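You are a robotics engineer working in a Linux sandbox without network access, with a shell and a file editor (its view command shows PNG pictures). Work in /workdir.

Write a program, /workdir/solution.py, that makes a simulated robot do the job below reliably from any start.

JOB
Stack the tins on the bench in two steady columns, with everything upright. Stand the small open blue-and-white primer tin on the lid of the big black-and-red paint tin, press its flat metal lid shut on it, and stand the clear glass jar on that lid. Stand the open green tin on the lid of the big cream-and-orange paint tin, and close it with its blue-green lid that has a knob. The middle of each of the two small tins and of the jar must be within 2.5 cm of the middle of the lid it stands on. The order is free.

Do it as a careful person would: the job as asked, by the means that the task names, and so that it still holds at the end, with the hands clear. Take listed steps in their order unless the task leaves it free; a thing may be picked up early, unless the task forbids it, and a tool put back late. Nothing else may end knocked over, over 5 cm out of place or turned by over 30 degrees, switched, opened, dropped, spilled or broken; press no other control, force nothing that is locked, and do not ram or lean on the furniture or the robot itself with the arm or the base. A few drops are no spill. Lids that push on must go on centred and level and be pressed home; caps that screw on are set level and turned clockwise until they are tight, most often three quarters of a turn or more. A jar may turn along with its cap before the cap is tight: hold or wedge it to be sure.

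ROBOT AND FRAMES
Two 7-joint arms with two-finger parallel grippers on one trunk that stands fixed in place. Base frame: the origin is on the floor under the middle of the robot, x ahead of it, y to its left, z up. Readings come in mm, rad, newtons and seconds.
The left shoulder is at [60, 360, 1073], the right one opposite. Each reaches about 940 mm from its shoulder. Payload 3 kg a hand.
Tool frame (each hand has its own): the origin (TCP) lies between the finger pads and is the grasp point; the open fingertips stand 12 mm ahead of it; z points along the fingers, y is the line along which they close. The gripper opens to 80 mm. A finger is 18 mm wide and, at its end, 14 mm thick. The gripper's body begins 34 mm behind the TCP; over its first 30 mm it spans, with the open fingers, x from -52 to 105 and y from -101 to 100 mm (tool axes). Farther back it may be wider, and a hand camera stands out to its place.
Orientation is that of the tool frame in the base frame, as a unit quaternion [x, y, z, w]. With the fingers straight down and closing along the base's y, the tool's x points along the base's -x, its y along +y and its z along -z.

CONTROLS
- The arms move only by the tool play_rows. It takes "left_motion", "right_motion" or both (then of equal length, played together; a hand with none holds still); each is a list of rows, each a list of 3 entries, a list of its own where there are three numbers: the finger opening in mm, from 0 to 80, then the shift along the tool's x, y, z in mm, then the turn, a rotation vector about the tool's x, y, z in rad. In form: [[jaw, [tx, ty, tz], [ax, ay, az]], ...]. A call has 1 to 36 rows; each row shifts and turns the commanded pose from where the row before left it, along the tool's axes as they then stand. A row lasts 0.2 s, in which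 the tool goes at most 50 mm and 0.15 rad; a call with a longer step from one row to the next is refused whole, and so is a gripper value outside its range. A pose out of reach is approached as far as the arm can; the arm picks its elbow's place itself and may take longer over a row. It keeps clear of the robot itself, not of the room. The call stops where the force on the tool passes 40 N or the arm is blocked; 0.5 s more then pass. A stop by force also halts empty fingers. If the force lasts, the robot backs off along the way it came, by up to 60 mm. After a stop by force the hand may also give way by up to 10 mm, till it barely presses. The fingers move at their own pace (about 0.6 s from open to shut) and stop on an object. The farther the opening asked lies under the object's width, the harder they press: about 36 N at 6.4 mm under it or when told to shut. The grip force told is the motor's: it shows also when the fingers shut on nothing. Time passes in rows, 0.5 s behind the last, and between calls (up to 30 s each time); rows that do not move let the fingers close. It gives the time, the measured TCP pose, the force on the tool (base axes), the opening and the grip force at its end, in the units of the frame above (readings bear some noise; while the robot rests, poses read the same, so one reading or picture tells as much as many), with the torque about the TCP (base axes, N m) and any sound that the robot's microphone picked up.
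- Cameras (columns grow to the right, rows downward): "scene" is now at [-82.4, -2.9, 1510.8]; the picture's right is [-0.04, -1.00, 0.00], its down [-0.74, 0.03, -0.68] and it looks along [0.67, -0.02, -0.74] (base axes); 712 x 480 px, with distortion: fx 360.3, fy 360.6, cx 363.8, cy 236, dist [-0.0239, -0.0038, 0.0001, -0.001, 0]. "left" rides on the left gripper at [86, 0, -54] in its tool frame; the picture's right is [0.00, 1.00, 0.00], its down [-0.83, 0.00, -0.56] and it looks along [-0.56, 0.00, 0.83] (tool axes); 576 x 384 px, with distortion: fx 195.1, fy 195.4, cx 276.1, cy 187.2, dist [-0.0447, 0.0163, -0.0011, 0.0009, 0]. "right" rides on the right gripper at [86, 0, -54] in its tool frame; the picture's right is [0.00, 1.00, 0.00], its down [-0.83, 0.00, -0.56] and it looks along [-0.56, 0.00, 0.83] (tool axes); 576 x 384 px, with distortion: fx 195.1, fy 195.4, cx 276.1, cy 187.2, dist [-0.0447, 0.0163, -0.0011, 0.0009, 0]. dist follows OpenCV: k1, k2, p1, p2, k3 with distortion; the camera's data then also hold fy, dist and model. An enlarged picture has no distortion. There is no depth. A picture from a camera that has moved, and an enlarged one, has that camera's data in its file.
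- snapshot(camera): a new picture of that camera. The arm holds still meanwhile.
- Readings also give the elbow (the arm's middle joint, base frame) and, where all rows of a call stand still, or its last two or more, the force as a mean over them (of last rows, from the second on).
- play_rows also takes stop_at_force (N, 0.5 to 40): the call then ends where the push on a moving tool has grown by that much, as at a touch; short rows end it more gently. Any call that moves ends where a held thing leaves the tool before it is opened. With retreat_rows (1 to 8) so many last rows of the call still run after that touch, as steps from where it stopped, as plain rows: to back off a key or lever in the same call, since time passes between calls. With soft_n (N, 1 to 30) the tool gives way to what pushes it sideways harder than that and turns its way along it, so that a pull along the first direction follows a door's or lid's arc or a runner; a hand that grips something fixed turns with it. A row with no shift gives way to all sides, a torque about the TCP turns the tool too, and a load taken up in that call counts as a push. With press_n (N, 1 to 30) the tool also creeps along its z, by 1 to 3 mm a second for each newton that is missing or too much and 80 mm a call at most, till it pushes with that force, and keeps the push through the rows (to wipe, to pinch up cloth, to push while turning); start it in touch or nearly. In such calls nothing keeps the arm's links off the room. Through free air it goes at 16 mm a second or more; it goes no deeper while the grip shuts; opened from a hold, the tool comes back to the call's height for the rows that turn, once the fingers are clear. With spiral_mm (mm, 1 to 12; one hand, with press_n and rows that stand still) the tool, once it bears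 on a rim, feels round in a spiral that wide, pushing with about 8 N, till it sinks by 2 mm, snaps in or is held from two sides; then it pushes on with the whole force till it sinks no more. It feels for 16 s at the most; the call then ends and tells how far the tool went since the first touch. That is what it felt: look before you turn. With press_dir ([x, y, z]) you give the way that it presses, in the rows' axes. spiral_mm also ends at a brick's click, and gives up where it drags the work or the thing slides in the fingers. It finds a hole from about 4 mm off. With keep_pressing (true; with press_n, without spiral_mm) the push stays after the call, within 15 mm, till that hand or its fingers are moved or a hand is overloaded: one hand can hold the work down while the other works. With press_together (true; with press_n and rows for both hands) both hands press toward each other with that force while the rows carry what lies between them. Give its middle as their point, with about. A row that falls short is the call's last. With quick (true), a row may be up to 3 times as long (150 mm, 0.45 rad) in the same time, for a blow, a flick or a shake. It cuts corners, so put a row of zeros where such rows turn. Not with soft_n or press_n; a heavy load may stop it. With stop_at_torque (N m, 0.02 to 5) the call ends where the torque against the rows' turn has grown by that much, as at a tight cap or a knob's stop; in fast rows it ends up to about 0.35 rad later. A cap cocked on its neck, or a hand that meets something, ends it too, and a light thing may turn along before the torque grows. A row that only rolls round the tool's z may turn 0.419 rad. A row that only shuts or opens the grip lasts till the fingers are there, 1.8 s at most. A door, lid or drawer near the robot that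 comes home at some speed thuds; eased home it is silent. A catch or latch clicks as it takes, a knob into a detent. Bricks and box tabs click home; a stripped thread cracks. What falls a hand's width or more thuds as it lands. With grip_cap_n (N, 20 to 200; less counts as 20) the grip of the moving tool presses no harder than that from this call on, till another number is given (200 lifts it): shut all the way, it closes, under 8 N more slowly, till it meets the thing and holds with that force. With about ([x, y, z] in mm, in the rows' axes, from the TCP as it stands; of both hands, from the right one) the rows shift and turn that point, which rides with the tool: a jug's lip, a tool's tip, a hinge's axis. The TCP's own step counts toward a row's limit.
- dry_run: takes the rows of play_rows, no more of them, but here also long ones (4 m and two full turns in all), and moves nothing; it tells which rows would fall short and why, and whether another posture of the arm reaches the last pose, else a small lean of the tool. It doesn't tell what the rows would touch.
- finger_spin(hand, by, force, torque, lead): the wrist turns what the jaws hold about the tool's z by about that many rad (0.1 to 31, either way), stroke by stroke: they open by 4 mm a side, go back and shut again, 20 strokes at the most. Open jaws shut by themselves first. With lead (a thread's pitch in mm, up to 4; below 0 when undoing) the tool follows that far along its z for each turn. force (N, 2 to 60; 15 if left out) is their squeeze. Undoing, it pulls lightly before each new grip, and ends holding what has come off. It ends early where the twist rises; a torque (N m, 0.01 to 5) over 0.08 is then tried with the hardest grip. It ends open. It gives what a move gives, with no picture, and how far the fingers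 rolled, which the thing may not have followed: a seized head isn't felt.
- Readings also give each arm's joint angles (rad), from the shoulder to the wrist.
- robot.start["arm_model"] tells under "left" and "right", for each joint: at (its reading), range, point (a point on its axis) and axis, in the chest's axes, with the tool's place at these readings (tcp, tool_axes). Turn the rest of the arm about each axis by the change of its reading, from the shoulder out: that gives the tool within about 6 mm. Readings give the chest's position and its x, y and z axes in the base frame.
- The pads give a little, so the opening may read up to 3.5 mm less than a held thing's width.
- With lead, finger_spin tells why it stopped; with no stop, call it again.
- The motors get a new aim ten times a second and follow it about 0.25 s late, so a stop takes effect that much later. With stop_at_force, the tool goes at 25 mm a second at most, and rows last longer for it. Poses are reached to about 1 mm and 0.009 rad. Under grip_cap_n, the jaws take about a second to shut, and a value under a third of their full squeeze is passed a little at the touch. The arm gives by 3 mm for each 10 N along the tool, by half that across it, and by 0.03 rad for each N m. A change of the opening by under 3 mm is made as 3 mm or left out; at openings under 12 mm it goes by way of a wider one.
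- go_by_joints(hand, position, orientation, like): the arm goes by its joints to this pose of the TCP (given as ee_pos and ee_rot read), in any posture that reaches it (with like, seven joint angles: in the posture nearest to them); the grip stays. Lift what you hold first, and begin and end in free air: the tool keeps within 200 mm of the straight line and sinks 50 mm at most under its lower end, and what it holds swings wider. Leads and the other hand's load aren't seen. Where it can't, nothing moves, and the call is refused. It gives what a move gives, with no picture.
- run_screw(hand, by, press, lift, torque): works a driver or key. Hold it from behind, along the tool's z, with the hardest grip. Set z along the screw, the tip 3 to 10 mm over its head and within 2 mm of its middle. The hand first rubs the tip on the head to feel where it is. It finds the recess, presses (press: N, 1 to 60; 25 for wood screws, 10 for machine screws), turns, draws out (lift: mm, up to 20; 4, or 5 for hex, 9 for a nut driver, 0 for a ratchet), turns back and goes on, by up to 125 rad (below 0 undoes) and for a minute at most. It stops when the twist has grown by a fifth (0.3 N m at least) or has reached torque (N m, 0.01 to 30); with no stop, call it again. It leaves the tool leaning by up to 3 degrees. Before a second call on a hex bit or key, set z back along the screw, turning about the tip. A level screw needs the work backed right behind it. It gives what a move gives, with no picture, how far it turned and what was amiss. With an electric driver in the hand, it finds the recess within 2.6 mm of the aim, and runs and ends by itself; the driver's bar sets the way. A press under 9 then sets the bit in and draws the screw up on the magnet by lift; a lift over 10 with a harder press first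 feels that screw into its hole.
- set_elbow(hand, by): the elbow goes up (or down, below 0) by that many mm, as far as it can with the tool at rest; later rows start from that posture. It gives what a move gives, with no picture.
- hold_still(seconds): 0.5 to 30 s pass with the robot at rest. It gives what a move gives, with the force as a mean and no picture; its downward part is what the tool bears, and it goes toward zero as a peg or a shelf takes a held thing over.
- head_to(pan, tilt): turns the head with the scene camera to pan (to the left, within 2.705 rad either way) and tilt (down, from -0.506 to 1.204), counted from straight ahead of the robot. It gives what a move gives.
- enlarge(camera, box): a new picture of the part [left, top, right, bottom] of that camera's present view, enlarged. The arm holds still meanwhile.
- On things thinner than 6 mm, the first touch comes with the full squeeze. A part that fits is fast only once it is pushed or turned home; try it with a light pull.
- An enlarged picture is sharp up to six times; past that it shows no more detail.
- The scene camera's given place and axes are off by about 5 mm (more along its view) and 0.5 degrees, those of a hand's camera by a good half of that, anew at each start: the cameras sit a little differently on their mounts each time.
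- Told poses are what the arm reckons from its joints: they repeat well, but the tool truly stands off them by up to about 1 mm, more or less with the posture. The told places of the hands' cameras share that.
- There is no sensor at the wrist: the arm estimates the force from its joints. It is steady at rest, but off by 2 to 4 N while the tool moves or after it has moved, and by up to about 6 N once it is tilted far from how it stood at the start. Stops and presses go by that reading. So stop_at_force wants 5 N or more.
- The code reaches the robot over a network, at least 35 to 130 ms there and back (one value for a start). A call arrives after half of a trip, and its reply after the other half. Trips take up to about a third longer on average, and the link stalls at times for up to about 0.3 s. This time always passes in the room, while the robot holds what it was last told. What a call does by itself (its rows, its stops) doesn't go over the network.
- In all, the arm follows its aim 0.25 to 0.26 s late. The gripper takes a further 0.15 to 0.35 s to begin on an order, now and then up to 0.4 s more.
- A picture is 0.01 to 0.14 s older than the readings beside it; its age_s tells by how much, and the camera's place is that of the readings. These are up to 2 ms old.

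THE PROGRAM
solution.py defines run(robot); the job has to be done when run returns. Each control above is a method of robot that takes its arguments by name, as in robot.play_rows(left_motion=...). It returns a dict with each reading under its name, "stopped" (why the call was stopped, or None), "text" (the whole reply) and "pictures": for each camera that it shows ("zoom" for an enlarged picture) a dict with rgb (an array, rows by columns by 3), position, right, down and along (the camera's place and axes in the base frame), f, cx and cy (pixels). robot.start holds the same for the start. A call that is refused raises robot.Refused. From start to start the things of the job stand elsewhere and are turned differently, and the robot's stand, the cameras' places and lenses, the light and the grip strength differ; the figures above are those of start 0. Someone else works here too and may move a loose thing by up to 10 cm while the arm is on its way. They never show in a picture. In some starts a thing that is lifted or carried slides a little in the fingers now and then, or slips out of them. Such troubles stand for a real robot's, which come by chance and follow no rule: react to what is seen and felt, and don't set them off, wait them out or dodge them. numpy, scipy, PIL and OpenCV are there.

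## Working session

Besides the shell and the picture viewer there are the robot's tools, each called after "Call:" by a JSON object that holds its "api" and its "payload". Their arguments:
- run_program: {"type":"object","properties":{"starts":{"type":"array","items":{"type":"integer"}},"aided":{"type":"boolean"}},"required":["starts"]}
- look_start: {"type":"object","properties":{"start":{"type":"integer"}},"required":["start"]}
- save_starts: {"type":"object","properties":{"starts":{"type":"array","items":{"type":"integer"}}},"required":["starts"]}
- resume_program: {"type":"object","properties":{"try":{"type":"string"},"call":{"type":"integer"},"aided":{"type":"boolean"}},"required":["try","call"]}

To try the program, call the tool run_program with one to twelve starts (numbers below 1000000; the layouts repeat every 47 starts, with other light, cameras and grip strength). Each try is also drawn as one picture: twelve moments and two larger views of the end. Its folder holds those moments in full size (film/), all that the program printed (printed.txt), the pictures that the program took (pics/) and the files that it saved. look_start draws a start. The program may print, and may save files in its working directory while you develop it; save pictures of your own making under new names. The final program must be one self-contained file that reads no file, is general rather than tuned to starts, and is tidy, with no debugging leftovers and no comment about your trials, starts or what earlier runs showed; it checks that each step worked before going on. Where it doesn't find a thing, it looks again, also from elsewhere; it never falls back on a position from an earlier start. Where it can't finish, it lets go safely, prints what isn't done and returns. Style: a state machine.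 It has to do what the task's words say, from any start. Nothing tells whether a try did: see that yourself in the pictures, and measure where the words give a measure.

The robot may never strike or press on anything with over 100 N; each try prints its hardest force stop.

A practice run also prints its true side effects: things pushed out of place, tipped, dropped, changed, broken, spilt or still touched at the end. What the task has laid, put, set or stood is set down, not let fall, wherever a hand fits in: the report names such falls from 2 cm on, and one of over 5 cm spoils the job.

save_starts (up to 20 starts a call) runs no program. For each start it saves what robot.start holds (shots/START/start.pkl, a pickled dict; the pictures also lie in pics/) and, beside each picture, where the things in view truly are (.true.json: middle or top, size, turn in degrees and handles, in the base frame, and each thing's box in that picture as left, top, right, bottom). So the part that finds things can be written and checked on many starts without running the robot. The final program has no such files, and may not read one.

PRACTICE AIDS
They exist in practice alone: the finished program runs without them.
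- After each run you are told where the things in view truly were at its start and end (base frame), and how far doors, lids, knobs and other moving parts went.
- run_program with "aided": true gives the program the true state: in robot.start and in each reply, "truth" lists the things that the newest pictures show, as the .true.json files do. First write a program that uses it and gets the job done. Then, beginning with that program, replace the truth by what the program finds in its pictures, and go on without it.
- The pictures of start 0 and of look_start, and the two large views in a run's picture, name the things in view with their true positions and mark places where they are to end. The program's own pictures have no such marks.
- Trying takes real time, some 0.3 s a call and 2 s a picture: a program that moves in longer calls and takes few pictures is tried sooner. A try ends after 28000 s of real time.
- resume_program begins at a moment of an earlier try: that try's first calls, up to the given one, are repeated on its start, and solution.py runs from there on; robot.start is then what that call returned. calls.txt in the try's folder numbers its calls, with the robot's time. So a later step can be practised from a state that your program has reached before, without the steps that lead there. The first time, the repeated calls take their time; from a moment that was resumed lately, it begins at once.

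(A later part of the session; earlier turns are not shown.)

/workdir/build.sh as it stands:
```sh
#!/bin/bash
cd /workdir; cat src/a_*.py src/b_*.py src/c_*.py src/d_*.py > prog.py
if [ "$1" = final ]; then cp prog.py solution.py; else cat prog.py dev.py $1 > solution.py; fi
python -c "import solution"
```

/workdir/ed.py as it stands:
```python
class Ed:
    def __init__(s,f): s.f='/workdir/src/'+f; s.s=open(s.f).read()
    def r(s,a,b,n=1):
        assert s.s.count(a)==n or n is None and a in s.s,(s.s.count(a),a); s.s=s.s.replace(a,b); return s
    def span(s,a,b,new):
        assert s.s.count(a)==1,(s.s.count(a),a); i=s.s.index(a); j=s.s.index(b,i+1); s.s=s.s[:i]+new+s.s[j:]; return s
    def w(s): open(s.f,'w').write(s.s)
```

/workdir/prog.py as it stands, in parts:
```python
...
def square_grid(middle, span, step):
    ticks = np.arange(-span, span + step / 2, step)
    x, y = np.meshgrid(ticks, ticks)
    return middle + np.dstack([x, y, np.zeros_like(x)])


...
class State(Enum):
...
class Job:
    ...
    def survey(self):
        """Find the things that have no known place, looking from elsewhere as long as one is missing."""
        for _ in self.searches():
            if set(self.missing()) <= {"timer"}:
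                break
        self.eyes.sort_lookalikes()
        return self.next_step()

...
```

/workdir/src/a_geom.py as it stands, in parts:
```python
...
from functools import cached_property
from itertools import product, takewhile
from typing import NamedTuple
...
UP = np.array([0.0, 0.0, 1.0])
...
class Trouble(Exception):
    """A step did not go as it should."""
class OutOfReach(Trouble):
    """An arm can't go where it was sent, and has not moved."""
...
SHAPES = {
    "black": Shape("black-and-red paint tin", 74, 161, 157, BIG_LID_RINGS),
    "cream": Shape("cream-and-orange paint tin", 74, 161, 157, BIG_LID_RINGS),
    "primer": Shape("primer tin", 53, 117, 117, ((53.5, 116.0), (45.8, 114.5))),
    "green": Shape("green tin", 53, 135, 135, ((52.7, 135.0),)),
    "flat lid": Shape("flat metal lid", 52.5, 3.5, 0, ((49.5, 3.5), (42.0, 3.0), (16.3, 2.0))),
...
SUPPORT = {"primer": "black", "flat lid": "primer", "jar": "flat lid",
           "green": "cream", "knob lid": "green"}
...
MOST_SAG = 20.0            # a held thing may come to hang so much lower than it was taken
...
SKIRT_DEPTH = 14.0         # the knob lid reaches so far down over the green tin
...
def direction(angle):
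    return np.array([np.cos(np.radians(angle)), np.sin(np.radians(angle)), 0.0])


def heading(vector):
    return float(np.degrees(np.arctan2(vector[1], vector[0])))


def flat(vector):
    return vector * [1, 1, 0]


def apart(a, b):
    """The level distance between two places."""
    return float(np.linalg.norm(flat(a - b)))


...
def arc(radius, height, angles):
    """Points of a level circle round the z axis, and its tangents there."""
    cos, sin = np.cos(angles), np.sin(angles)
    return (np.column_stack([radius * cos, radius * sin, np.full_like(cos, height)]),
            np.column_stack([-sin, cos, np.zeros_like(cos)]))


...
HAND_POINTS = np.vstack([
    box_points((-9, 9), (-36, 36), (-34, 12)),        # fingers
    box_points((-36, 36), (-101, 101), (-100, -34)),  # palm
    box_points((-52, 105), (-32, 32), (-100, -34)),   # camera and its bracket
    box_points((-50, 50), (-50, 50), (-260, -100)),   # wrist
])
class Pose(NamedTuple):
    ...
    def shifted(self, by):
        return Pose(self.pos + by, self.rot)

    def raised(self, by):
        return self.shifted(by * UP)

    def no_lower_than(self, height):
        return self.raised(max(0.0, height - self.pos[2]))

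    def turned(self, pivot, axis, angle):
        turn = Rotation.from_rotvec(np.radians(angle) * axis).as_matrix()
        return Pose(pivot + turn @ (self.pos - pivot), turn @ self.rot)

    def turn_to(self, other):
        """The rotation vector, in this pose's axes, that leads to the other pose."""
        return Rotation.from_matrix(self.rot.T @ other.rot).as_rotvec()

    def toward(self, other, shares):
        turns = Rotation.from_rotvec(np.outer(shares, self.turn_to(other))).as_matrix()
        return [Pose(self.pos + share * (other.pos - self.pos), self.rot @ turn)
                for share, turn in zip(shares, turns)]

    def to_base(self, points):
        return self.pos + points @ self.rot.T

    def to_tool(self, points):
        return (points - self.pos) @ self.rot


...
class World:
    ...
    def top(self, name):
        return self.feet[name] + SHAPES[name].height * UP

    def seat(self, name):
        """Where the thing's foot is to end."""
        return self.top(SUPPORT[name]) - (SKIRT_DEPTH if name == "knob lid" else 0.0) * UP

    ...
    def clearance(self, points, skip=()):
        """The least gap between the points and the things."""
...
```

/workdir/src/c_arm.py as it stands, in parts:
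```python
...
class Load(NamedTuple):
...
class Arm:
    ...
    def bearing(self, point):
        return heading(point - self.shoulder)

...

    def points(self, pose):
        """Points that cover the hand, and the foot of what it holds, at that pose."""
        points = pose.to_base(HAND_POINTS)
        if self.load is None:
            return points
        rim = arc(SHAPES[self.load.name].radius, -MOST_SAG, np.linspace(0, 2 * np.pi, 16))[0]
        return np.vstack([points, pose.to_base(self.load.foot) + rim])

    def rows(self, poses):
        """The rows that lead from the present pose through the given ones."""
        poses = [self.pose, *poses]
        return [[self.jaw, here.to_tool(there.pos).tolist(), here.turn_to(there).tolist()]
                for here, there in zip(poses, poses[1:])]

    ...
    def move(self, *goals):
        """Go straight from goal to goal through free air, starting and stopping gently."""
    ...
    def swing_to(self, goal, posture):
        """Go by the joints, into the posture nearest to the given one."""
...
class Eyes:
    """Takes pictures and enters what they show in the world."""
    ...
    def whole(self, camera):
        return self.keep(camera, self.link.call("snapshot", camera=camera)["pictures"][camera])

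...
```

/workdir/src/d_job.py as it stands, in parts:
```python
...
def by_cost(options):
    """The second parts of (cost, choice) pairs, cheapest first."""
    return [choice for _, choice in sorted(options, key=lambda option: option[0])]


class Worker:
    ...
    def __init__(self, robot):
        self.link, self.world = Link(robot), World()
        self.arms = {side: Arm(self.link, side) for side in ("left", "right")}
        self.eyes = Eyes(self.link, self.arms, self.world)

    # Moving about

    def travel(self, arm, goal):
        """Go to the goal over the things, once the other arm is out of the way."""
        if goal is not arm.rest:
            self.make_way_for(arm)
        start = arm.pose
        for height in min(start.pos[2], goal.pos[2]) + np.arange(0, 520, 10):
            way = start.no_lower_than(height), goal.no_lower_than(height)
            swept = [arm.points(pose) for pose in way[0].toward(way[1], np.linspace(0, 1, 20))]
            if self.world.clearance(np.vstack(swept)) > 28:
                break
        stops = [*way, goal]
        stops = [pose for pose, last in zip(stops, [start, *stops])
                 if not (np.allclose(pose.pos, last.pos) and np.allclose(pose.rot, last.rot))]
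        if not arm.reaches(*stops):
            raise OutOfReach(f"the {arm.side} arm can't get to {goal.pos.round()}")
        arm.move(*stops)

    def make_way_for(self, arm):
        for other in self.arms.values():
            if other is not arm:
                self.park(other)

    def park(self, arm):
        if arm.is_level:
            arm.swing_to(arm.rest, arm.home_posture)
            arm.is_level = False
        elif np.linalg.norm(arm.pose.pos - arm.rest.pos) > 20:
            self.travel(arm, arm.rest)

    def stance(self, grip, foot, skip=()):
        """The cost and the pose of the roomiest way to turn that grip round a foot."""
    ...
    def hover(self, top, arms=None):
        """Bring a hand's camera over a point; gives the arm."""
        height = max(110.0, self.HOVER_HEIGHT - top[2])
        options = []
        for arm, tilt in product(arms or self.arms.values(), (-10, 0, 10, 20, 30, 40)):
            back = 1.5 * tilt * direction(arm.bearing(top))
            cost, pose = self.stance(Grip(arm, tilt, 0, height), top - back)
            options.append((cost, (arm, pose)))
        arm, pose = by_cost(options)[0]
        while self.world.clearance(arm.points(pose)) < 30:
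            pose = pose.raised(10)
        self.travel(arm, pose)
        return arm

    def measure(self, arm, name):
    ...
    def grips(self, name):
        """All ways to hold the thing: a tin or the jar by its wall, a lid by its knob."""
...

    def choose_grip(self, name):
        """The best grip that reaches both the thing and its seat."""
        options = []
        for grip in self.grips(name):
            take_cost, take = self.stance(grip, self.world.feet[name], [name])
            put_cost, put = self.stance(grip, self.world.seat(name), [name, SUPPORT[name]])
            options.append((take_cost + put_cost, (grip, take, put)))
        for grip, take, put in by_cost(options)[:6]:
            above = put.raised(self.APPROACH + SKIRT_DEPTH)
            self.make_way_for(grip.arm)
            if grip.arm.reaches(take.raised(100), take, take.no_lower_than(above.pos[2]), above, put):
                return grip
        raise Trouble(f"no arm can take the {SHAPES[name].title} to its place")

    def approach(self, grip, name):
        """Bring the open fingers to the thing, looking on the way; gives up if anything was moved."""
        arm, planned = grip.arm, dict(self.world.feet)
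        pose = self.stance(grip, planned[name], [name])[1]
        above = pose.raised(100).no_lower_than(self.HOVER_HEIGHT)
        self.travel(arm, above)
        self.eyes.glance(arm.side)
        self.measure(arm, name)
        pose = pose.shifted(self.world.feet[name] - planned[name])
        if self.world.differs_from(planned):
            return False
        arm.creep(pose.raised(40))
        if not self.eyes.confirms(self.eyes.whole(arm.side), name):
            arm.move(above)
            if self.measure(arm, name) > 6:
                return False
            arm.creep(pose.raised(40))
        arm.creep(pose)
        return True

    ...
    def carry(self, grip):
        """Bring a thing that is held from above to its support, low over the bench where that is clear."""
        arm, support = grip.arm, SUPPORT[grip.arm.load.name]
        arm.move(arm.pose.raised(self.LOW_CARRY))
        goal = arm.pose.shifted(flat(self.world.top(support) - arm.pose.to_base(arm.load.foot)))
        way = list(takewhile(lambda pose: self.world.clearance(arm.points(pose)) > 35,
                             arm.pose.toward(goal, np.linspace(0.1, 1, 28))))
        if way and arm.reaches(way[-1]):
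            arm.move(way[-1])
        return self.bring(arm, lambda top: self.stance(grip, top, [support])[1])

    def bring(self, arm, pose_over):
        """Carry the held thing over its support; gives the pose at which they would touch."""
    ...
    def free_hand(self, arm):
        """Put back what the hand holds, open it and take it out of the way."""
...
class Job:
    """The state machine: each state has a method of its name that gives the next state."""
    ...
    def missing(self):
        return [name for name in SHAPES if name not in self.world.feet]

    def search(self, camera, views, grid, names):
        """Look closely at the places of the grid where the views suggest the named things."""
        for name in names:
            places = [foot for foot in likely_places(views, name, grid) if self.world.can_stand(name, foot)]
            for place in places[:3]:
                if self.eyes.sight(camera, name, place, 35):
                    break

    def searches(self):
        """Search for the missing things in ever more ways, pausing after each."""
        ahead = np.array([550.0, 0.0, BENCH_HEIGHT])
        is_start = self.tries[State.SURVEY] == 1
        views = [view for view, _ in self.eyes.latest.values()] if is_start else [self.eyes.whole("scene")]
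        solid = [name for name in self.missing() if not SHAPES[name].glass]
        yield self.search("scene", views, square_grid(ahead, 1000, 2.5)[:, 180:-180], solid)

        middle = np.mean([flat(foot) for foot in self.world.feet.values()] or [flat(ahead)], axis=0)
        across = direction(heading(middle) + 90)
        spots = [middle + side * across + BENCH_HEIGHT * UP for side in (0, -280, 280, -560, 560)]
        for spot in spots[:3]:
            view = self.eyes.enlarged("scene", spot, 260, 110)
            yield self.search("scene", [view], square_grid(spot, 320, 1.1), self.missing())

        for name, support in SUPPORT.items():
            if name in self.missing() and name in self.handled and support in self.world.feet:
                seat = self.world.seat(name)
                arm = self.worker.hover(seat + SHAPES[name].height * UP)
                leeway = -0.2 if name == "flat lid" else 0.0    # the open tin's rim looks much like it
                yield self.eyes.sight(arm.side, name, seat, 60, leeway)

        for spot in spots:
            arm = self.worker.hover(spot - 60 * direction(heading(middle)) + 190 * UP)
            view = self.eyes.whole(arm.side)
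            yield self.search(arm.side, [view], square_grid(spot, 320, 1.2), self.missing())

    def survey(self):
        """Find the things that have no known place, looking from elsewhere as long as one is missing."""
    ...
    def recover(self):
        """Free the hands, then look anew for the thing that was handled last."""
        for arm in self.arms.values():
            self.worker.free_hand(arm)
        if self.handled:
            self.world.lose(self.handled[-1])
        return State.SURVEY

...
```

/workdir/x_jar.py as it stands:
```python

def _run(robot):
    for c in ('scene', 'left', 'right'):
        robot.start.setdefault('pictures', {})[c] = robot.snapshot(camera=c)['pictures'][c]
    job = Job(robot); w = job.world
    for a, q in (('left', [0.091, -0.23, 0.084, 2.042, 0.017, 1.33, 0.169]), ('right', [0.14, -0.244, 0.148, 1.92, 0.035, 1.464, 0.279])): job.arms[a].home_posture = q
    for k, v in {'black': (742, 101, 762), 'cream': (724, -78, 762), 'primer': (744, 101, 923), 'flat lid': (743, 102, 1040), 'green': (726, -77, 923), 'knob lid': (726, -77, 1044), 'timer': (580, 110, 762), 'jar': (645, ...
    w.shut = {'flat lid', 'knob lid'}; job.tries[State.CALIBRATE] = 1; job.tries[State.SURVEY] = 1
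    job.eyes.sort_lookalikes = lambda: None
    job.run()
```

Call:
{"api": "resume_program", "payload": {"try": "029_start122", "call": 203, "aided": true}}

```text
start 122: the program ran to its end; ended at 491 s after 104 calls; force stops 0; side effects: none; picture: runs/032_start122/film.png
truly, at the start (base frame, mm): primer tin middle [726.0, 373.0, 820.0], turned -179.0 degrees; lid middle [742.0, 101.0, 921.0], turned -86.0 degrees; lid middle [600.0, 350.0, 764.0], turned -90.0 degrees; brush jar middle [585.0, -219.0, 817.0], turned 5.0 degrees; spacer tin middle [715.0, -319.0, 829.0], turned 85.0 degrees; lid middle [724.0, -78.0, 921.0], turned -4.0 degrees; lid middle [620.0, -450.0, 784.0], turned -90.0 degrees; emulsion tin middle [724.0, -78.0, 840.0], turned -4.0 degrees; dial middle [580.0, 110.0, 810.0], turned to 0.0 degrees (shut 0.0, open 355.0)
truly, at the end (base frame, mm): primer tin middle [744.0, 101.0, 981.0], turned 160.0 degrees; lid middle [742.0, 101.0, 921.0], turned -86.0 degrees; lid middle [743.0, 102.0, 1041.0], turned -114.0 degrees; brush jar middle [743.0, 102.0, 1098.0], turned 39.0 degrees; spacer tin middle [726.0, -77.0, 990.0], turned 99.0 degrees; lid middle [724.0, -78.0, 921.0], turned -4.0 degrees; lid middle [726.0, -77.0, 1065.0], turned -58.0 degrees
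truly, parts that move: dial turns from 0 (shut) to 355 (open) degrees: 0 at the start, 0 to 0 on the way, 0 at the end; fixings drawer slides from 0 (shut) to 330 (open) mm: 0 at the start, 0 to 0 on the way, 0 at the end; safety drawer slides from 0 (shut) to 330 (open) mm: 0 at the start, 0 to 0 on the way, 0 at the end; tiling drawer slides from 0 (shut) to 330 (open) mm: 0 at the start, 0 to 0 on the way, 0 at the end
STAND_JAR: the left arm can't get to [ 755.  137. 1188.]
STAND_JAR: the left arm can't get to [ 754.  137. 1190.]
```

```bash
cd /workdir && sed "s/ F \[[^]]*\] T \[[^]]*\]//" runs/032_start122/log.txt | grep -v -E "world|TRUE|find" | cut -c1-420 | head -70
```

```text
STATE survey #0 t=332 rss=98 sys=0 cpu 1
STATE stand_jar #1 t=332 rss=140 sys=0 cpu 1
  GRIP jar left (30, 35.5, 97.0)
    #4 334.6 l play 7  [559.9, -243.7, 1117.0] w 80.1 0.1 q [ 0.7  0.6  0.3  1.2 -0.2  1.1  0.2] 
    #5 338.1 l play 15  [715.6, 112.6, 1154.4] w 80.1 0.1 q [ 0.2  0.3  0.1  1.6 -0.   0.9  0. ] 
    #8 341.6 l play 13  [623.4, -130.2, 1126.8] w 38.4 0.2 q [ 0.8  0.6  0.   1.1 -0.5  1.4  1.6] 
    #9 343.5 l play 7  [623.5, -129.3, 966.2] w 38.4 0.0 q [ 0.8  0.7  0.   1.3 -0.6  1.1  1.8] 
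  GRIP jar left (24, 35.5, 95.0)
    #14 346.0 l play 7  [623.5, -128.6, 1126.5] w 38.4 0.1 q [ 0.8  0.6  0.   1.1 -0.5  1.4  1.6] 
    #15 349.2 l play 13  [714.4, 113.9, 1153.4] w 38.4 0.2 q [ 0.2  0.2  0.1  1.7 -0.   0.9  0. ] 
    #18 352.7 l play 13  [606.1, -144.9, 1126.5] w 38.4 0.1 q [ 0.8  0.6  0.1  1.1 -0.5  1.4  1.6] 
    #19 354.7 l play 7  [606.9, -146.0, 967.2] w 38.4 0.0 q [ 0.8  0.7  0.   1.3 -0.5  1.1  1.7] 
    #22 358.6 l play 15 {'stop_at_force': 9.0} [606.5, -145.3, 896.7] w 38.4 0.1 q [ 0.8  0.8  0.   1.4 -0.5  1.   1.7] 
      #23 fit jar 0.32 [1.2 0.9 0. ] err [3.3 0.7]
    #24 360.9 l play 8 {'stop_at_force': 9.0} [606.4, -144.7, 857.7] w 38.4 0.0 q [ 0.8  0.9  0.   1.4 -0.6  1.   1.8] 
    #25 362.7 l play 3  [606.5, -144.7, 857.2] w 4.6 26.9 q [ 0.8  0.9  0.   1.4 -0.6  1.   1.8] 
    #27 364.9 l play 7  [606.5, -144.0, 927.1] w 4.6 27.0 q [ 0.8  0.7  0.   1.4 -0.5  1.1  1.7] 
    #28 dry left hand would fall short: row 1 (row 1: the arm is stretched; short by 25.0 mm and 0.0 rad; another posture of the arm reaches the last pose)
TROUBLE stand_jar the left arm can't get to [ 755.  137. 1188.]
STATE recover #28 t=365 rss=147 sys=0 cpu 2
    #30 368.1 l play 12  [606.1, -143.9, 1066.8] w 4.6 27.4 q [ 0.8  0.6  0.1  1.2 -0.5  1.3  1.6] 
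    #31 369.1 l play 2  [606.5, -144.8, 1067.5] w 4.6 26.8 q [ 0.8  0.6  0.1  1.2 -0.5  1.3  1.6] 
    #32 372.4 l play 14  [607.2, -145.9, 907.3] w 4.6 27.3 q [ 0.8  0.8  0.   1.4 -0.5  1.   1.8] 
    #33 380.2 l play 36 {'stop_at_force': 6} [607.5, -146.1, 857.0] w 4.6 27.0 q [ 0.8  0.9  0.   1.4 -0.5  1.   1.8] stopped in row 36 (left hand): the force on the tool changed by as much as was asked; the 
    #34 381.8 l play 3  [607.5, -146.1, 857.1] w 29.6 0.2 q [ 0.8  0.9  0.   1.4 -0.5  1.   1.8] 
    #36 383.2 l play 4  [607.5, -145.6, 917.3] w 29.6 0.0 q [ 0.8  0.8  0.   1.4 -0.5  1.   1.7] 
    #37 389.8 l play 30  [363.2, 535.4, 1251.7] w 29.6 0.1 q [ 0.3 -0.8 -0.5  2.2 -0.4  1.7  0.4] 
STATE survey #37 t=390 rss=147 sys=0 cpu 2
STATE stand_jar #40 t=390 rss=182 sys=0 cpu 3
  GRIP jar left (30, 35.5, 97.0)
    #43 395.2 l play 21  [714.5, 114.2, 1154.7] w 29.6 0.1 q [ 0.7  0.3 -0.4  1.6  0.2  0.9 -0.1] 
    #46 398.6 l play 13  [622.7, -141.6, 1126.3] w 37.6 0.1 q [ 1.2  0.7 -0.6  1.  -0.2  1.4  1.4] 
    #47 400.6 l play 7  [622.2, -142.5, 966.7] w 37.6 0.1 q [ 1.2  0.8 -0.6  1.3 -0.1  1.1  1.5] 
    #50 404.3 l play 14 {'stop_at_force': 9.0} [609.2, -145.8, 898.9] w 37.6 0.1 q [ 1.2  0.9 -0.6  1.4 -0.1  1.   1.6] 
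      #51 fit jar 0.34 [2.9 1.2 0. ] err [5.  0.6]
    #52 406.5 l play 8 {'stop_at_force': 9.0} [609.0, -145.8, 858.3] w 37.6 0.1 q [ 1.2  1.  -0.5  1.4 -0.1  0.9  1.6] 
    #53 408.1 l play 3  [609.0, -146.0, 858.3] w 4.6 27.1 q [ 1.2  1.  -0.5  1.4 -0.1  0.9  1.6] 
    #55 410.3 l play 7  [608.9, -145.5, 929.2] w 4.6 26.9 q [ 1.2  0.8 -0.6  1.4 -0.1  1.   1.6] 
    #56 dry left hand would fall short: row 1 (row 1: the arm is stretched; short by 23.0 mm and 0.0 rad; another posture of the arm reaches the last pose)
TROUBLE stand_jar the left arm can't get to [ 754.  137. 1190.]
STATE recover #56 t=410 rss=182 sys=0 cpu 4
    #58 413.5 l play 12  [609.4, -145.2, 1068.3] w 4.6 27.1 q [ 1.2  0.7 -0.6  1.2 -0.2  1.2  1.5] 
    #59 414.5 l play 2  [608.3, -146.1, 1067.4] w 4.6 26.7 q [ 1.2  0.7 -0.6  1.2 -0.2  1.2  1.5] 
    #60 417.8 l play 14  [609.8, -147.2, 907.8] w 4.2 26.8 q [ 1.2  0.9 -0.6  1.4 -0.1  0.9  1.6] 
    #61 424.3 l play 36 {'stop_at_force': 6} [607.7, -145.9, 868.0] w 4.1 26.5 q [ 1.2  0.9 -0.5  1.4 -0.1  0.9  1.6] stopped in row 30 (left hand): the force on the tool changed by as much as was asked; the 
    #62 425.8 l play 3  [607.7, -145.9, 867.9] w 29.1 0.1 q [ 1.2  0.9 -0.5  1.4 -0.1  0.9  1.6] 
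    #64 427.1 l play 3  [607.8, -145.8, 918.4] w 29.1 0.0 q [ 1.2  0.9 -0.6  1.4 -0.1  1.   1.6] 
    #65 433.6 l play 30  [363.1, 533.7, 1253.8] w 29.1 0.0 q [ 0.9 -1.1 -0.7  2.1 -0.7  1.9  0.8] 
STATE survey #65 t=434 rss=182 sys=0 cpu 4
STATE stand_jar #68 t=434 rss=183 sys=0 cpu 4
  GRIP jar right (30, 35.5, 97.0)
    #71 440.3 r play 27  [705.1, 78.4, 1153.8] w 80.1 0.0 q [ 0.3  0.5  0.4  1.4 -0.3  0.8  0.1] 
    #74 443.4 r play 10  [625.0, -136.1, 1127.5] w 37.7 0.1 q [-0.2 -0.   0.6  2.1  0.5  0.8 -1. ] 
    #75 445.3 r play 7  [625.1, -134.6, 966.9] w 37.7 0.0 q [-0.2  0.2  0.6  2.2  0.6  0.4 -1.2] 
    #78 449.0 r play 14 {'stop_at_force': 9.0} [616.2, -131.4, 899.5] w 37.7 0.1 q [-0.2  0.4  0.7  2.3  0.6  0.2 -1.3] 
      #79 fit jar 0.25 [-2.9 -0.8  0. ] err [2.7 6.8]
    #80 450.5 r play 4  [624.2, -135.3, 967.0] w 37.7 0.0 q [-0.2  0.2  0.6  2.2  0.6  0.4 -1.2] 
    #82 454.0 r play 14 {'stop_at_force': 9.0} [616.7, -131.3, 899.5] w 37.7 0.0 q [-0.2  0.4  0.6  2.3  0.6  0.2 -1.3] 
    #83 456.4 r play 9 {'stop_at_force': 9.0} [615.8, -131.0, 858.4] w 37.7 0.1 q [-0.2  0.5  0.7  2.3  0.6  0.1 -1.3] 
    #84 457.9 r play 3  [615.3, -133.8, 858.2] w 6.6 27.3 q [-0.3  0.5  0.7  2.3  0.6  0.1 -1.3] 
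    #86 460.2 r play 7  [614.5, -134.5, 926.0] w 6.5 27.6 q [-0.3  0.3  0.7  2.3  0.6  0.2 -1.2] 
    #88 465.9 r play 25  [614.3, -130.5, 1237.8] w 5.3 27.4 q [-0.3 -0.1  0.6  1.9  0.5  1.  -1. ] 
    #89 471.1 r play 23  [717.5, 125.1, 1236.5] w 5.3 26.7 q [ 0.3  0.7  0.6  0.8 -0.2  1.2 -0.2] 
    #90 472.6 r play 5  [716.7, 126.4, 1190.9] w 5.3 26.9 q [ 0.3  0.7  0.6  1.  -0.2  1.  -0.2] 
      #91 fit flat lid 0.87 [-0.9  3.8  0. ] err [1.7 7. ]
    #92 476.2 r play 15 {'stop_at_force': 7} [716.5, 126.0, 1146.2] w 5.3 27.4 q [ 0.2  0.7  0.6  1.2 -0.2  0.9 -0.2] 
    #93 478.4 r play 15 {'stop_at_force': 5.5} [716.2, 125.4, 1143.0] w 5.3 27.1 q [ 0.2  0.7  0.6  1.2 -0.2  0.9 -0.2] stopped in row 8 (right hand): the force on the tool changed by as much as was asked; the 
    #94 479.9 r play 3  [716.3, 125.4, 1143.0] w 32.1 0.1 q [ 0.2  0.7  0.6  1.2 -0.2  0.9 -0.2] 
    #95 482.5 r play 10 {'stop_at_force': 9.0} [716.0, 125.2, 1187.6] w 32.1 0.0 q [ 0.3  0.7  0.6  1.1 -0.2  1.  -0.2] 
    #97 483.5 r play 2  [716.3, 124.9, 1197.7] w 32.1 0.1 q [ 0.3  0.7  0.6  1.  -0.2  1.  -0.2] 
```

```bash
cd /workdir && python - <<'EOF'
from ed import Ed
Ed('a_geom.py').r('from itertools import product, takewhile','from itertools import pairwise, product, takewhile').r('''    def turned(self, pivot''','''    def is_at(self, other):
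        return np.allclose(self.pos, other.pos) and np.allclose(self.rot, other.rot)

    def turned(self, pivot''').w()
e=Ed('c_arm.py')
e.span('''    def points(self, pose):''','''    def rows(''','''    def eased(self, pose):
        """The pose, shifted to an easy distance from the shoulder."""
        distance = apart(pose.pos, self.shoulder)
        return pose.shifted((np.clip(distance, 350, 600) - distance) * direction(self.bearing(pose.pos)))

''')
e.r('''        poses = [self.pose, *poses]
        return [[self.jaw, here.to_tool(there.pos).tolist(), here.turn_to(there).tolist()]
                for here, there in zip(poses, poses[1:])]''','''        return [[self.jaw, here.to_tool(there.pos).tolist(), here.turn_to(there).tolist()]
                for here, there in pairwise([self.pose, *poses])]''')
e.w()
e=Ed('d_job.py')
e.r('''        self.eyes = Eyes(self.link, self.arms, self.world)
''','''        self.eyes = Eyes(self.link, self.arms, self.world)
        self.attempts = Counter()
''')
e.span('''    def travel(self, arm, goal):''','''    def make_way_for''','''    def room(self, poses, load=None):
        """The least gap between the things and a hand, with its load, at those poses."""
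        points = [pose.to_base(HAND_POINTS) for pose in poses]
        if load:
            rim = arc(SHAPES[load.name].radius, -MOST_SAG, np.linspace(0, 2 * np.pi, 16))[0]
            points += [pose.to_base(load.foot) + rim for pose in poses]
        return self.world.clearance(np.vstack(points), [load.name] if load else [])

    def route(self, start, goal, load=None):
        """The stops on the way from the start, over the things, to the goal."""
        for height in min(start.pos[2], goal.pos[2]) + np.arange(0, 520, 10):
            first, second = start.no_lower_than(height), goal.no_lower_than(height)
            if self.room(first.toward(second, np.linspace(0, 1, 20)), load) > 28:
                break
        return [stop for last, stop in pairwise([start, first, second, goal]) if not stop.is_at(last)]

    def low_route(self, load):
        """The stops that take a load from its place toward its support, as far as it can stay low."""
        start = load.taken_at.raised(self.LOW_CARRY)
        goal = start.shifted(flat(self.world.seat(load.name) - start.to_base(load.foot)))
        way = start.toward(goal, np.linspace(0.1, 1, 28))
        return [start, *list(takewhile(lambda pose: self.room([pose], load) > 35, way))[-1:]]

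    def travel(self, arm, goal):
        """Go to the goal once the other arm is out of the way, by a detour if the reach calls for one."""
        if goal is not arm.rest:
            self.make_way_for(arm)
        start = arm.pose
        for corners in ([start, goal], [start, arm.eased(start), arm.eased(goal), goal]):
            stops = [stop for leg in pairwise(corners) for stop in self.route(*leg, arm.load)]
            if arm.reaches(*stops):
                arm.move(*stops)
                return
        raise OutOfReach(f"the {arm.side} arm can't get to {goal.pos.round()}")

''')
e.r('''        arm, pose = by_cost(options)[0]
        while self.world.clearance(arm.points(pose)) < 30:
            pose = pose.raised(10)
        self.travel(arm, pose)
        return arm
''','''        for arm, pose in by_cost(options):
            while self.room([pose]) < 30:
                pose = pose.raised(10)
            with suppress(OutOfReach):
                self.travel(arm, pose)
                return arm
        raise OutOfReach(f"no hand can look at {top.round()}")
''')
e.span('''    def choose_grip(self, name):''','''    def approach(''','''    def choose_grip(self, name):
        """The best grip that gets the thing to its seat; an arm that has tried before counts as worse."""
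        foot, options = self.world.feet[name], []
        for grip in self.grips(name):
            take_cost, take = self.stance(grip, foot, [name])
            put_cost, put = self.stance(grip, self.world.seat(name), [name, SUPPORT[name]])
            options.append((take_cost + put_cost + 2 * self.attempts[name, grip.arm], (grip, take, put)))
        for grip, take, put in by_cost(options)[:10]:
            self.make_way_for(grip.arm)
            load = Load(name, take.to_tool(foot), take)
            stops = [*self.route(grip.arm.pose, self.above(take)), take, *self.low_route(load)]
            stops += self.route(stops[-1], put.raised(self.APPROACH + SKIRT_DEPTH), load)
            if grip.arm.reaches(*stops, put):
                self.attempts[name, grip.arm] += 1
                return grip
        raise Trouble(f"no arm can take the {SHAPES[name].title} to its place")

    def above(self, pose):
        """Where the hand stops to look before it comes down to grip at that pose."""
        return pose.raised(100).no_lower_than(self.HOVER_HEIGHT)

''')
e.r('''        above = pose.raised(100).no_lower_than(self.HOVER_HEIGHT)
''','''        above = self.above(pose)
''')
e.span('''        arm.move(arm.pose.raised(self.LOW_CARRY))''','''        return self.bring(arm, lambda top: self.stance''','''        stops = self.low_route(arm.load)
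        arm.move(*(stops if arm.reaches(*stops) else stops[:1]))
''')
e.r('''        """Free the hands, then look anew for the thing that was handled last."""
        for arm in self.arms.values():
            self.worker.free_hand(arm)
''','''        """Free the hands and set the arms as they began, then look anew for the thing handled last."""
        for arm in self.arms.values():
            self.worker.free_hand(arm)
            with suppress(Trouble):
                arm.swing_to(arm.rest, arm.home_posture)
''')
e.r('''        for spot in spots:
            arm = self.worker.hover(spot - 60 * direction(heading(middle)) + 190 * UP)
            view = self.eyes.whole(arm.side)
            yield self.search(arm.side, [view], square_grid(spot, 320, 1.2), self.missing())
''','''        for spot in spots:
            with suppress(OutOfReach):
                arm = self.worker.hover(spot - 60 * direction(heading(middle)) + 190 * UP)
                view = self.eyes.whole(arm.side)
                yield self.search(arm.side, [view], square_grid(spot, 320, 1.2), self.missing())
''')
e.w()
EOF
grep -n "\.points(" src/*.py; cat >> x_jar.py <<'EOF'
_jobrun = Job.run
def jobrun(job):
    w = job.world; real = w.feet['jar']; rng = np.random.default_rng(1); k = 0
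    _r = Arm.reaches; n = [0]
    def reaches(self, *p): n[0] += 1; return _r(self, *p)
    Arm.reaches = reaches
    for a in job.arms.values(): job.worker.park(a)
    out = []
    while k < 70:
        f = np.array([rng.uniform(555, 790), rng.uniform(-400, 260), 762.])
        if min(apart(f, w.feet[o]) - SHAPES[o].radius for o in ('black', 'cream', 'timer')) < 39: continue
        k += 1; w.feet['jar'] = f; n[0] = 0; job.worker.attempts.clear()
        try:
            g = job.worker.choose_grip('jar'); p = job.worker.stance(g, f, ['jar'])[1]
            gap = w.clearance(p.to_base(HAND_POINTS), ['jar'])
            if n[0] > 1 or gap < 15: out.append('%s %s n%d gap %.0f' % (f[:2].round(), g.arm.side, n[0], gap))
        except Trouble as t: out.append('%s NONE' % f[:2].round())
    print('; '.join(out))
    w.feet['jar'] = real; job.worker.attempts.clear()
    _jobrun(job)
Job.run = jobrun
EOF
./build.sh x_jar.py
```

```text
(no output)
```

Call:
{"api": "resume_program", "payload": {"try": "029_start122", "call": 203, "aided": true}}

```text
start 122: the program ran to its end; ended at 409 s after 116 calls; force stops 0; side effects: none; picture: runs/033_start122/film.png
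truly, at the start (base frame, mm): primer tin middle [726.0, 373.0, 820.0], turned -179.0 degrees; lid middle [742.0, 101.0, 921.0], turned -86.0 degrees; lid middle [600.0, 350.0, 764.0], turned -90.0 degrees; brush jar middle [585.0, -219.0, 817.0], turned 5.0 degrees; spacer tin middle [715.0, -319.0, 829.0], turned 85.0 degrees; lid middle [724.0, -78.0, 921.0], turned -4.0 degrees; lid middle [620.0, -450.0, 784.0], turned -90.0 degrees; emulsion tin middle [724.0, -78.0, 840.0], turned -4.0 degrees; dial middle [580.0, 110.0, 810.0], turned to 0.0 degrees (shut 0.0, open 355.0)
truly, at the end (base frame, mm): primer tin middle [744.0, 101.0, 981.0], turned 160.0 degrees; lid middle [742.0, 101.0, 921.0], turned -86.0 degrees; lid middle [743.0, 102.0, 1041.0], turned -114.0 degrees; brush jar middle [750.0, 105.0, 1098.0], turned -18.0 degrees; spacer tin middle [726.0, -77.0, 990.0], turned 99.0 degrees; lid middle [724.0, -78.0, 921.0], turned -4.0 degrees; lid middle [726.0, -77.0, 1065.0], turned -58.0 degrees
truly, parts that move: dial turns from 0 (shut) to 355 (open) degrees: 0 at the start, 0 to 0 on the way, 0 at the end; safety drawer slides from 0 (shut) to 330 (open) mm: 0 at the start, 0 to 0 on the way, 0 at the end
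[ 603. -227.] left n2 gap 51; [ 643. -191.] right n4 gap 30; [695. 206.] left n1 gap 14; [ 605. -312.] left n2 gap 86
```

```bash
cd /workdir && cat > x_plan.py <<'EOF'

def _run(robot):
    job = Job(robot); w = job.world; job.tries[State.SURVEY] = 1; job.survey(); rng = np.random.default_rng(1)
    _r = Arm.reaches; n = [0]
    def reaches(self, *p): n[0] += 1; return _r(self, *p)
    Arm.reaches = reaches
    for a in job.arms.values(): job.worker.park(a)
    axis = direction(heading(w.feet['flat lid'] - w.feet['knob lid']) - 91.4); lid0 = w.feet['flat lid']
    for name in ('primer', 'flat lid', 'green', 'knob lid', 'jar'):
        real = w.feet[name]; out = []; k = 0
        while k < 30 and name != 'flat lid':
            f = real + rng.uniform(50, 100) * direction(rng.uniform(0, 360))
            if (f - lid0) @ axis + 80 < SHAPES[name].radius * 0.8 or min(apart(f, p) - SHAPES[o].radius for o, p in w.feet.items() if o != name) < SHAPES[name].radius + 4: continue
            k += 1; w.feet[name] = f; n[0] = 0; job.worker.attempts.clear()
            try:
                g = job.worker.choose_grip(name); p = job.worker.stance(g, f, [name])[1]
                gap = w.clearance(p.to_base(HAND_POINTS), [name])
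                if n[0] > 4 or gap < 12: out.append('%s %s n%d gap %.0f' % (f[:2].round(), g.arm.side, n[0], gap))
            except Trouble as t: out.append('%s NONE' % f[:2].round())
        print(name, '; '.join(out))
        w.feet[name] = w.seat(name)
EOF
./build.sh x_plan.py
```

```text
(no output)
```

Call:
{"api": "run_program", "payload": {"starts": [32,43,30,24,20], "aided": true}}

```text
start 32: the program ran to its end; ended at 34 s after 134 calls; force stops 0; side effects: none; picture: runs/034_start32/film.png
truly, at the start (base frame, mm): primer tin middle [759.0, 592.0, 820.0], turned 116.0 degrees; lid middle [784.0, 219.0, 921.0], turned 102.0 degrees; lid middle [650.0, 450.0, 764.0], turned -90.0 degrees; brush jar middle [613.0, -44.0, 817.0], turned -147.0 degrees; spacer tin middle [801.0, -378.0, 829.0], turned -88.0 degrees; lid middle [816.0, -38.0, 921.0], turned 8.0 degrees; lid middle [670.0, -350.0, 784.0], turned -90.0 degrees; dial middle [630.0, 210.0, 810.0], turned to 0.0 degrees (shut 0.0, open 355.0); setting timer middle [630.0, 210.0, 779.0], turned -90.0 degrees
truly, at the end (base frame, mm): primer tin middle [759.0, 592.0, 820.0], turned 116.0 degrees; lid middle [784.0, 219.0, 921.0], turned 102.0 degrees; lid middle [650.0, 450.0, 764.0], turned -90.0 degrees; brush jar middle [613.0, -44.0, 817.0], turned -147.0 degrees; spacer tin middle [801.0, -378.0, 829.0], turned -88.0 degrees; lid middle [816.0, -38.0, 921.0], turned 8.0 degrees; lid middle [670.0, -350.0, 784.0], turned -90.0 degrees
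truly, parts that move: dial turns from 0 (shut) to 355 (open) degrees: 0 at the start, 0 to 0 on the way, 0 at the end
primer 
flat lid 
green 
knob lid 
jar

start 43: the program ran to its end; ended at 41 s after 135 calls; force stops 0; side effects: none; picture: runs/034_start43/film.png
truly, at the start (base frame, mm): primer tin middle [527.0, 407.0, 820.0], turned 70.0 degrees; lid middle [560.0, 100.0, 921.0], turned -90.0 degrees; lid middle [400.0, 400.0, 764.0], turned -90.0 degrees; brush jar middle [418.0, 54.0, 817.0], turned -30.0 degrees; spacer tin middle [375.0, -248.0, 829.0], turned 132.0 degrees; lid middle [580.0, -100.0, 921.0], turned -90.0 degrees; lid middle [420.0, -400.0, 784.0], turned -90.0 degrees; masonry paint tin middle [560.0, 100.0, 840.0], turned -90.0 degrees; dial middle [380.0, 160.0, 810.0], turned to 0.0 degrees (shut 0.0, open 355.0); setting timer middle [380.0, 160.0, 779.0], turned -90.0 degrees; emulsion tin middle [580.0, -100.0, 840.0], turned -90.0 degrees
truly, at the end (base frame, mm): primer tin middle [527.0, 407.0, 820.0], turned 70.0 degrees; lid middle [560.0, 100.0, 921.0], turned -90.0 degrees; lid middle [400.0, 400.0, 764.0], turned -90.0 degrees; brush jar middle [418.0, 54.0, 817.0], turned -30.0 degrees; spacer tin middle [375.0, -248.0, 829.0], turned 132.0 degrees; lid middle [580.0, -100.0, 921.0], turned -90.0 degrees; lid middle [420.0, -400.0, 784.0], turned -90.0 degrees
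truly, parts that move: dial turns from 0 (shut) to 355 (open) degrees: 0 at the start, 0 to 0 on the way, 0 at the end
primer 
flat lid 
green 
knob lid 
jar

start 30: the program ran to its end; ended at 55 s after 160 calls; force stops 0; side effects: none; picture: runs/034_start30/film.png
truly, at the start (base frame, mm): primer tin middle [858.0, -88.0, 820.0], turned 163.0 degrees; lid middle [608.0, -467.0, 921.0], turned -135.0 degrees; lid middle [707.0, -141.0, 764.0], turned -135.0 degrees; brush jar middle [423.0, -420.0, 817.0], turned -4.0 degrees; spacer tin middle [272.0, -561.0, 829.0], turned 152.0 degrees; lid middle [481.0, -622.0, 921.0], turned -135.0 degrees; lid middle [156.0, -721.0, 784.0], turned -135.0 degrees; dial middle [523.0, -297.0, 810.0], turned to 0.0 degrees (shut 0.0, open 355.0)
truly, at the end (base frame, mm): primer tin middle [858.0, -88.0, 820.0], turned 163.0 degrees; lid middle [608.0, -467.0, 921.0], turned -135.0 degrees; lid middle [707.0, -141.0, 764.0], turned -135.0 degrees; brush jar middle [423.0, -420.0, 817.0], turned -4.0 degrees; spacer tin middle [272.0, -561.0, 829.0], turned 152.0 degrees; lid middle [481.0, -622.0, 921.0], turned -135.0 degrees; lid middle [156.0, -721.0, 784.0], turned -135.0 degrees
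truly, parts that move: dial turns from 0 (shut) to 355 (open) degrees: 0 at the start, 0 to 0 on the way, 0 at the end; safety drawer slides from 0 (shut) to 330 (open) mm: 0 at the start, 0 to 0 on the way, 0 at the end
primer 
flat lid 
green 
knob lid 
jar [ 459. -498.] right n1 gap 3

start 24: the program ran to its end; ended at 38 s after 137 calls; force stops 0; side effects: none; picture: runs/034_start24/film.png
truly, at the start (base frame, mm): primer tin middle [844.0, 349.0, 820.0], turned -68.0 degrees; lid middle [810.0, 100.0, 921.0], turned -90.0 degrees; lid middle [650.0, 400.0, 764.0], turned -90.0 degrees; brush jar middle [675.0, 70.0, 817.0], turned 106.0 degrees; spacer tin middle [646.0, -217.0, 829.0], turned -79.0 degrees; lid middle [813.0, -91.0, 921.0], turned 179.0 degrees; lid middle [670.0, -400.0, 784.0], turned -90.0 degrees; dial middle [630.0, 160.0, 810.0], turned to 0.0 degrees (shut 0.0, open 355.0)
truly, at the end (base frame, mm): primer tin middle [844.0, 349.0, 820.0], turned -68.0 degrees; lid middle [810.0, 100.0, 921.0], turned -90.0 degrees; lid middle [650.0, 400.0, 764.0], turned -90.0 degrees; brush jar middle [675.0, 70.0, 817.0], turned 106.0 degrees; spacer tin middle [646.0, -217.0, 829.0], turned -79.0 degrees; lid middle [813.0, -91.0, 921.0], turned 179.0 degrees; lid middle [670.0, -400.0, 784.0], turned -90.0 degrees
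truly, parts that move: dial turns from 0 (shut) to 355 (open) degrees: 0 at the start, 0 to 0 on the way, 0 at the end
primer 
flat lid 
green 
knob lid 
jar [695.  16.] left n1 gap 12; [710.  -6.] left n1 gap -3; [701. -12.] left n1 gap 6; [708.  -0.] left n1 gap -1

start 20: the program ran to its end; ended at 39 s after 133 calls; force stops 0; side effects: none; picture: runs/034_start20/film.png
truly, at the start (base frame, mm): primer tin middle [547.0, 328.0, 820.0], turned 166.0 degrees; lid middle [584.0, 173.0, 921.0], turned 93.0 degrees; lid middle [450.0, 450.0, 764.0], turned -90.0 degrees; brush jar middle [458.0, -106.0, 817.0], turned -75.0 degrees; spacer tin middle [591.0, -204.0, 829.0], turned -163.0 degrees; lid middle [630.0, -50.0, 921.0], turned -90.0 degrees; lid middle [470.0, -350.0, 784.0], turned -90.0 degrees; emulsion tin middle [630.0, -50.0, 840.0], turned -90.0 degrees; masonry paint tin middle [584.0, 173.0, 840.0], turned 93.0 degrees; dial middle [430.0, 210.0, 810.0], turned to 0.0 degrees (shut 0.0, open 355.0)
truly, at the end (base frame, mm): primer tin middle [547.0, 328.0, 820.0], turned 166.0 degrees; lid middle [584.0, 173.0, 921.0], turned 93.0 degrees; lid middle [450.0, 450.0, 764.0], turned -90.0 degrees; brush jar middle [458.0, -106.0, 817.0], turned -75.0 degrees; spacer tin middle [591.0, -204.0, 829.0], turned -163.0 degrees; lid middle [630.0, -50.0, 921.0], turned -90.0 degrees; lid middle [470.0, -350.0, 784.0], turned -90.0 degrees
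truly, parts that move: dial turns from 0 (shut) to 355 (open) degrees: 0 at the start, 0 to 0 on the way, 0 at the end
primer 
flat lid 
green 
knob lid 
jar
```

```bash
cd /workdir && ./build.sh final; cp prog.py old/prog_v035.py; md5sum solution.py; awk 'length>108{print FNR": "length}' solution.py; grep -c -i -E "truth|pickle|dev only" solution.py
```

```text
98bb9a1c25eac74cc1850e227d420769  solution.py
0
```

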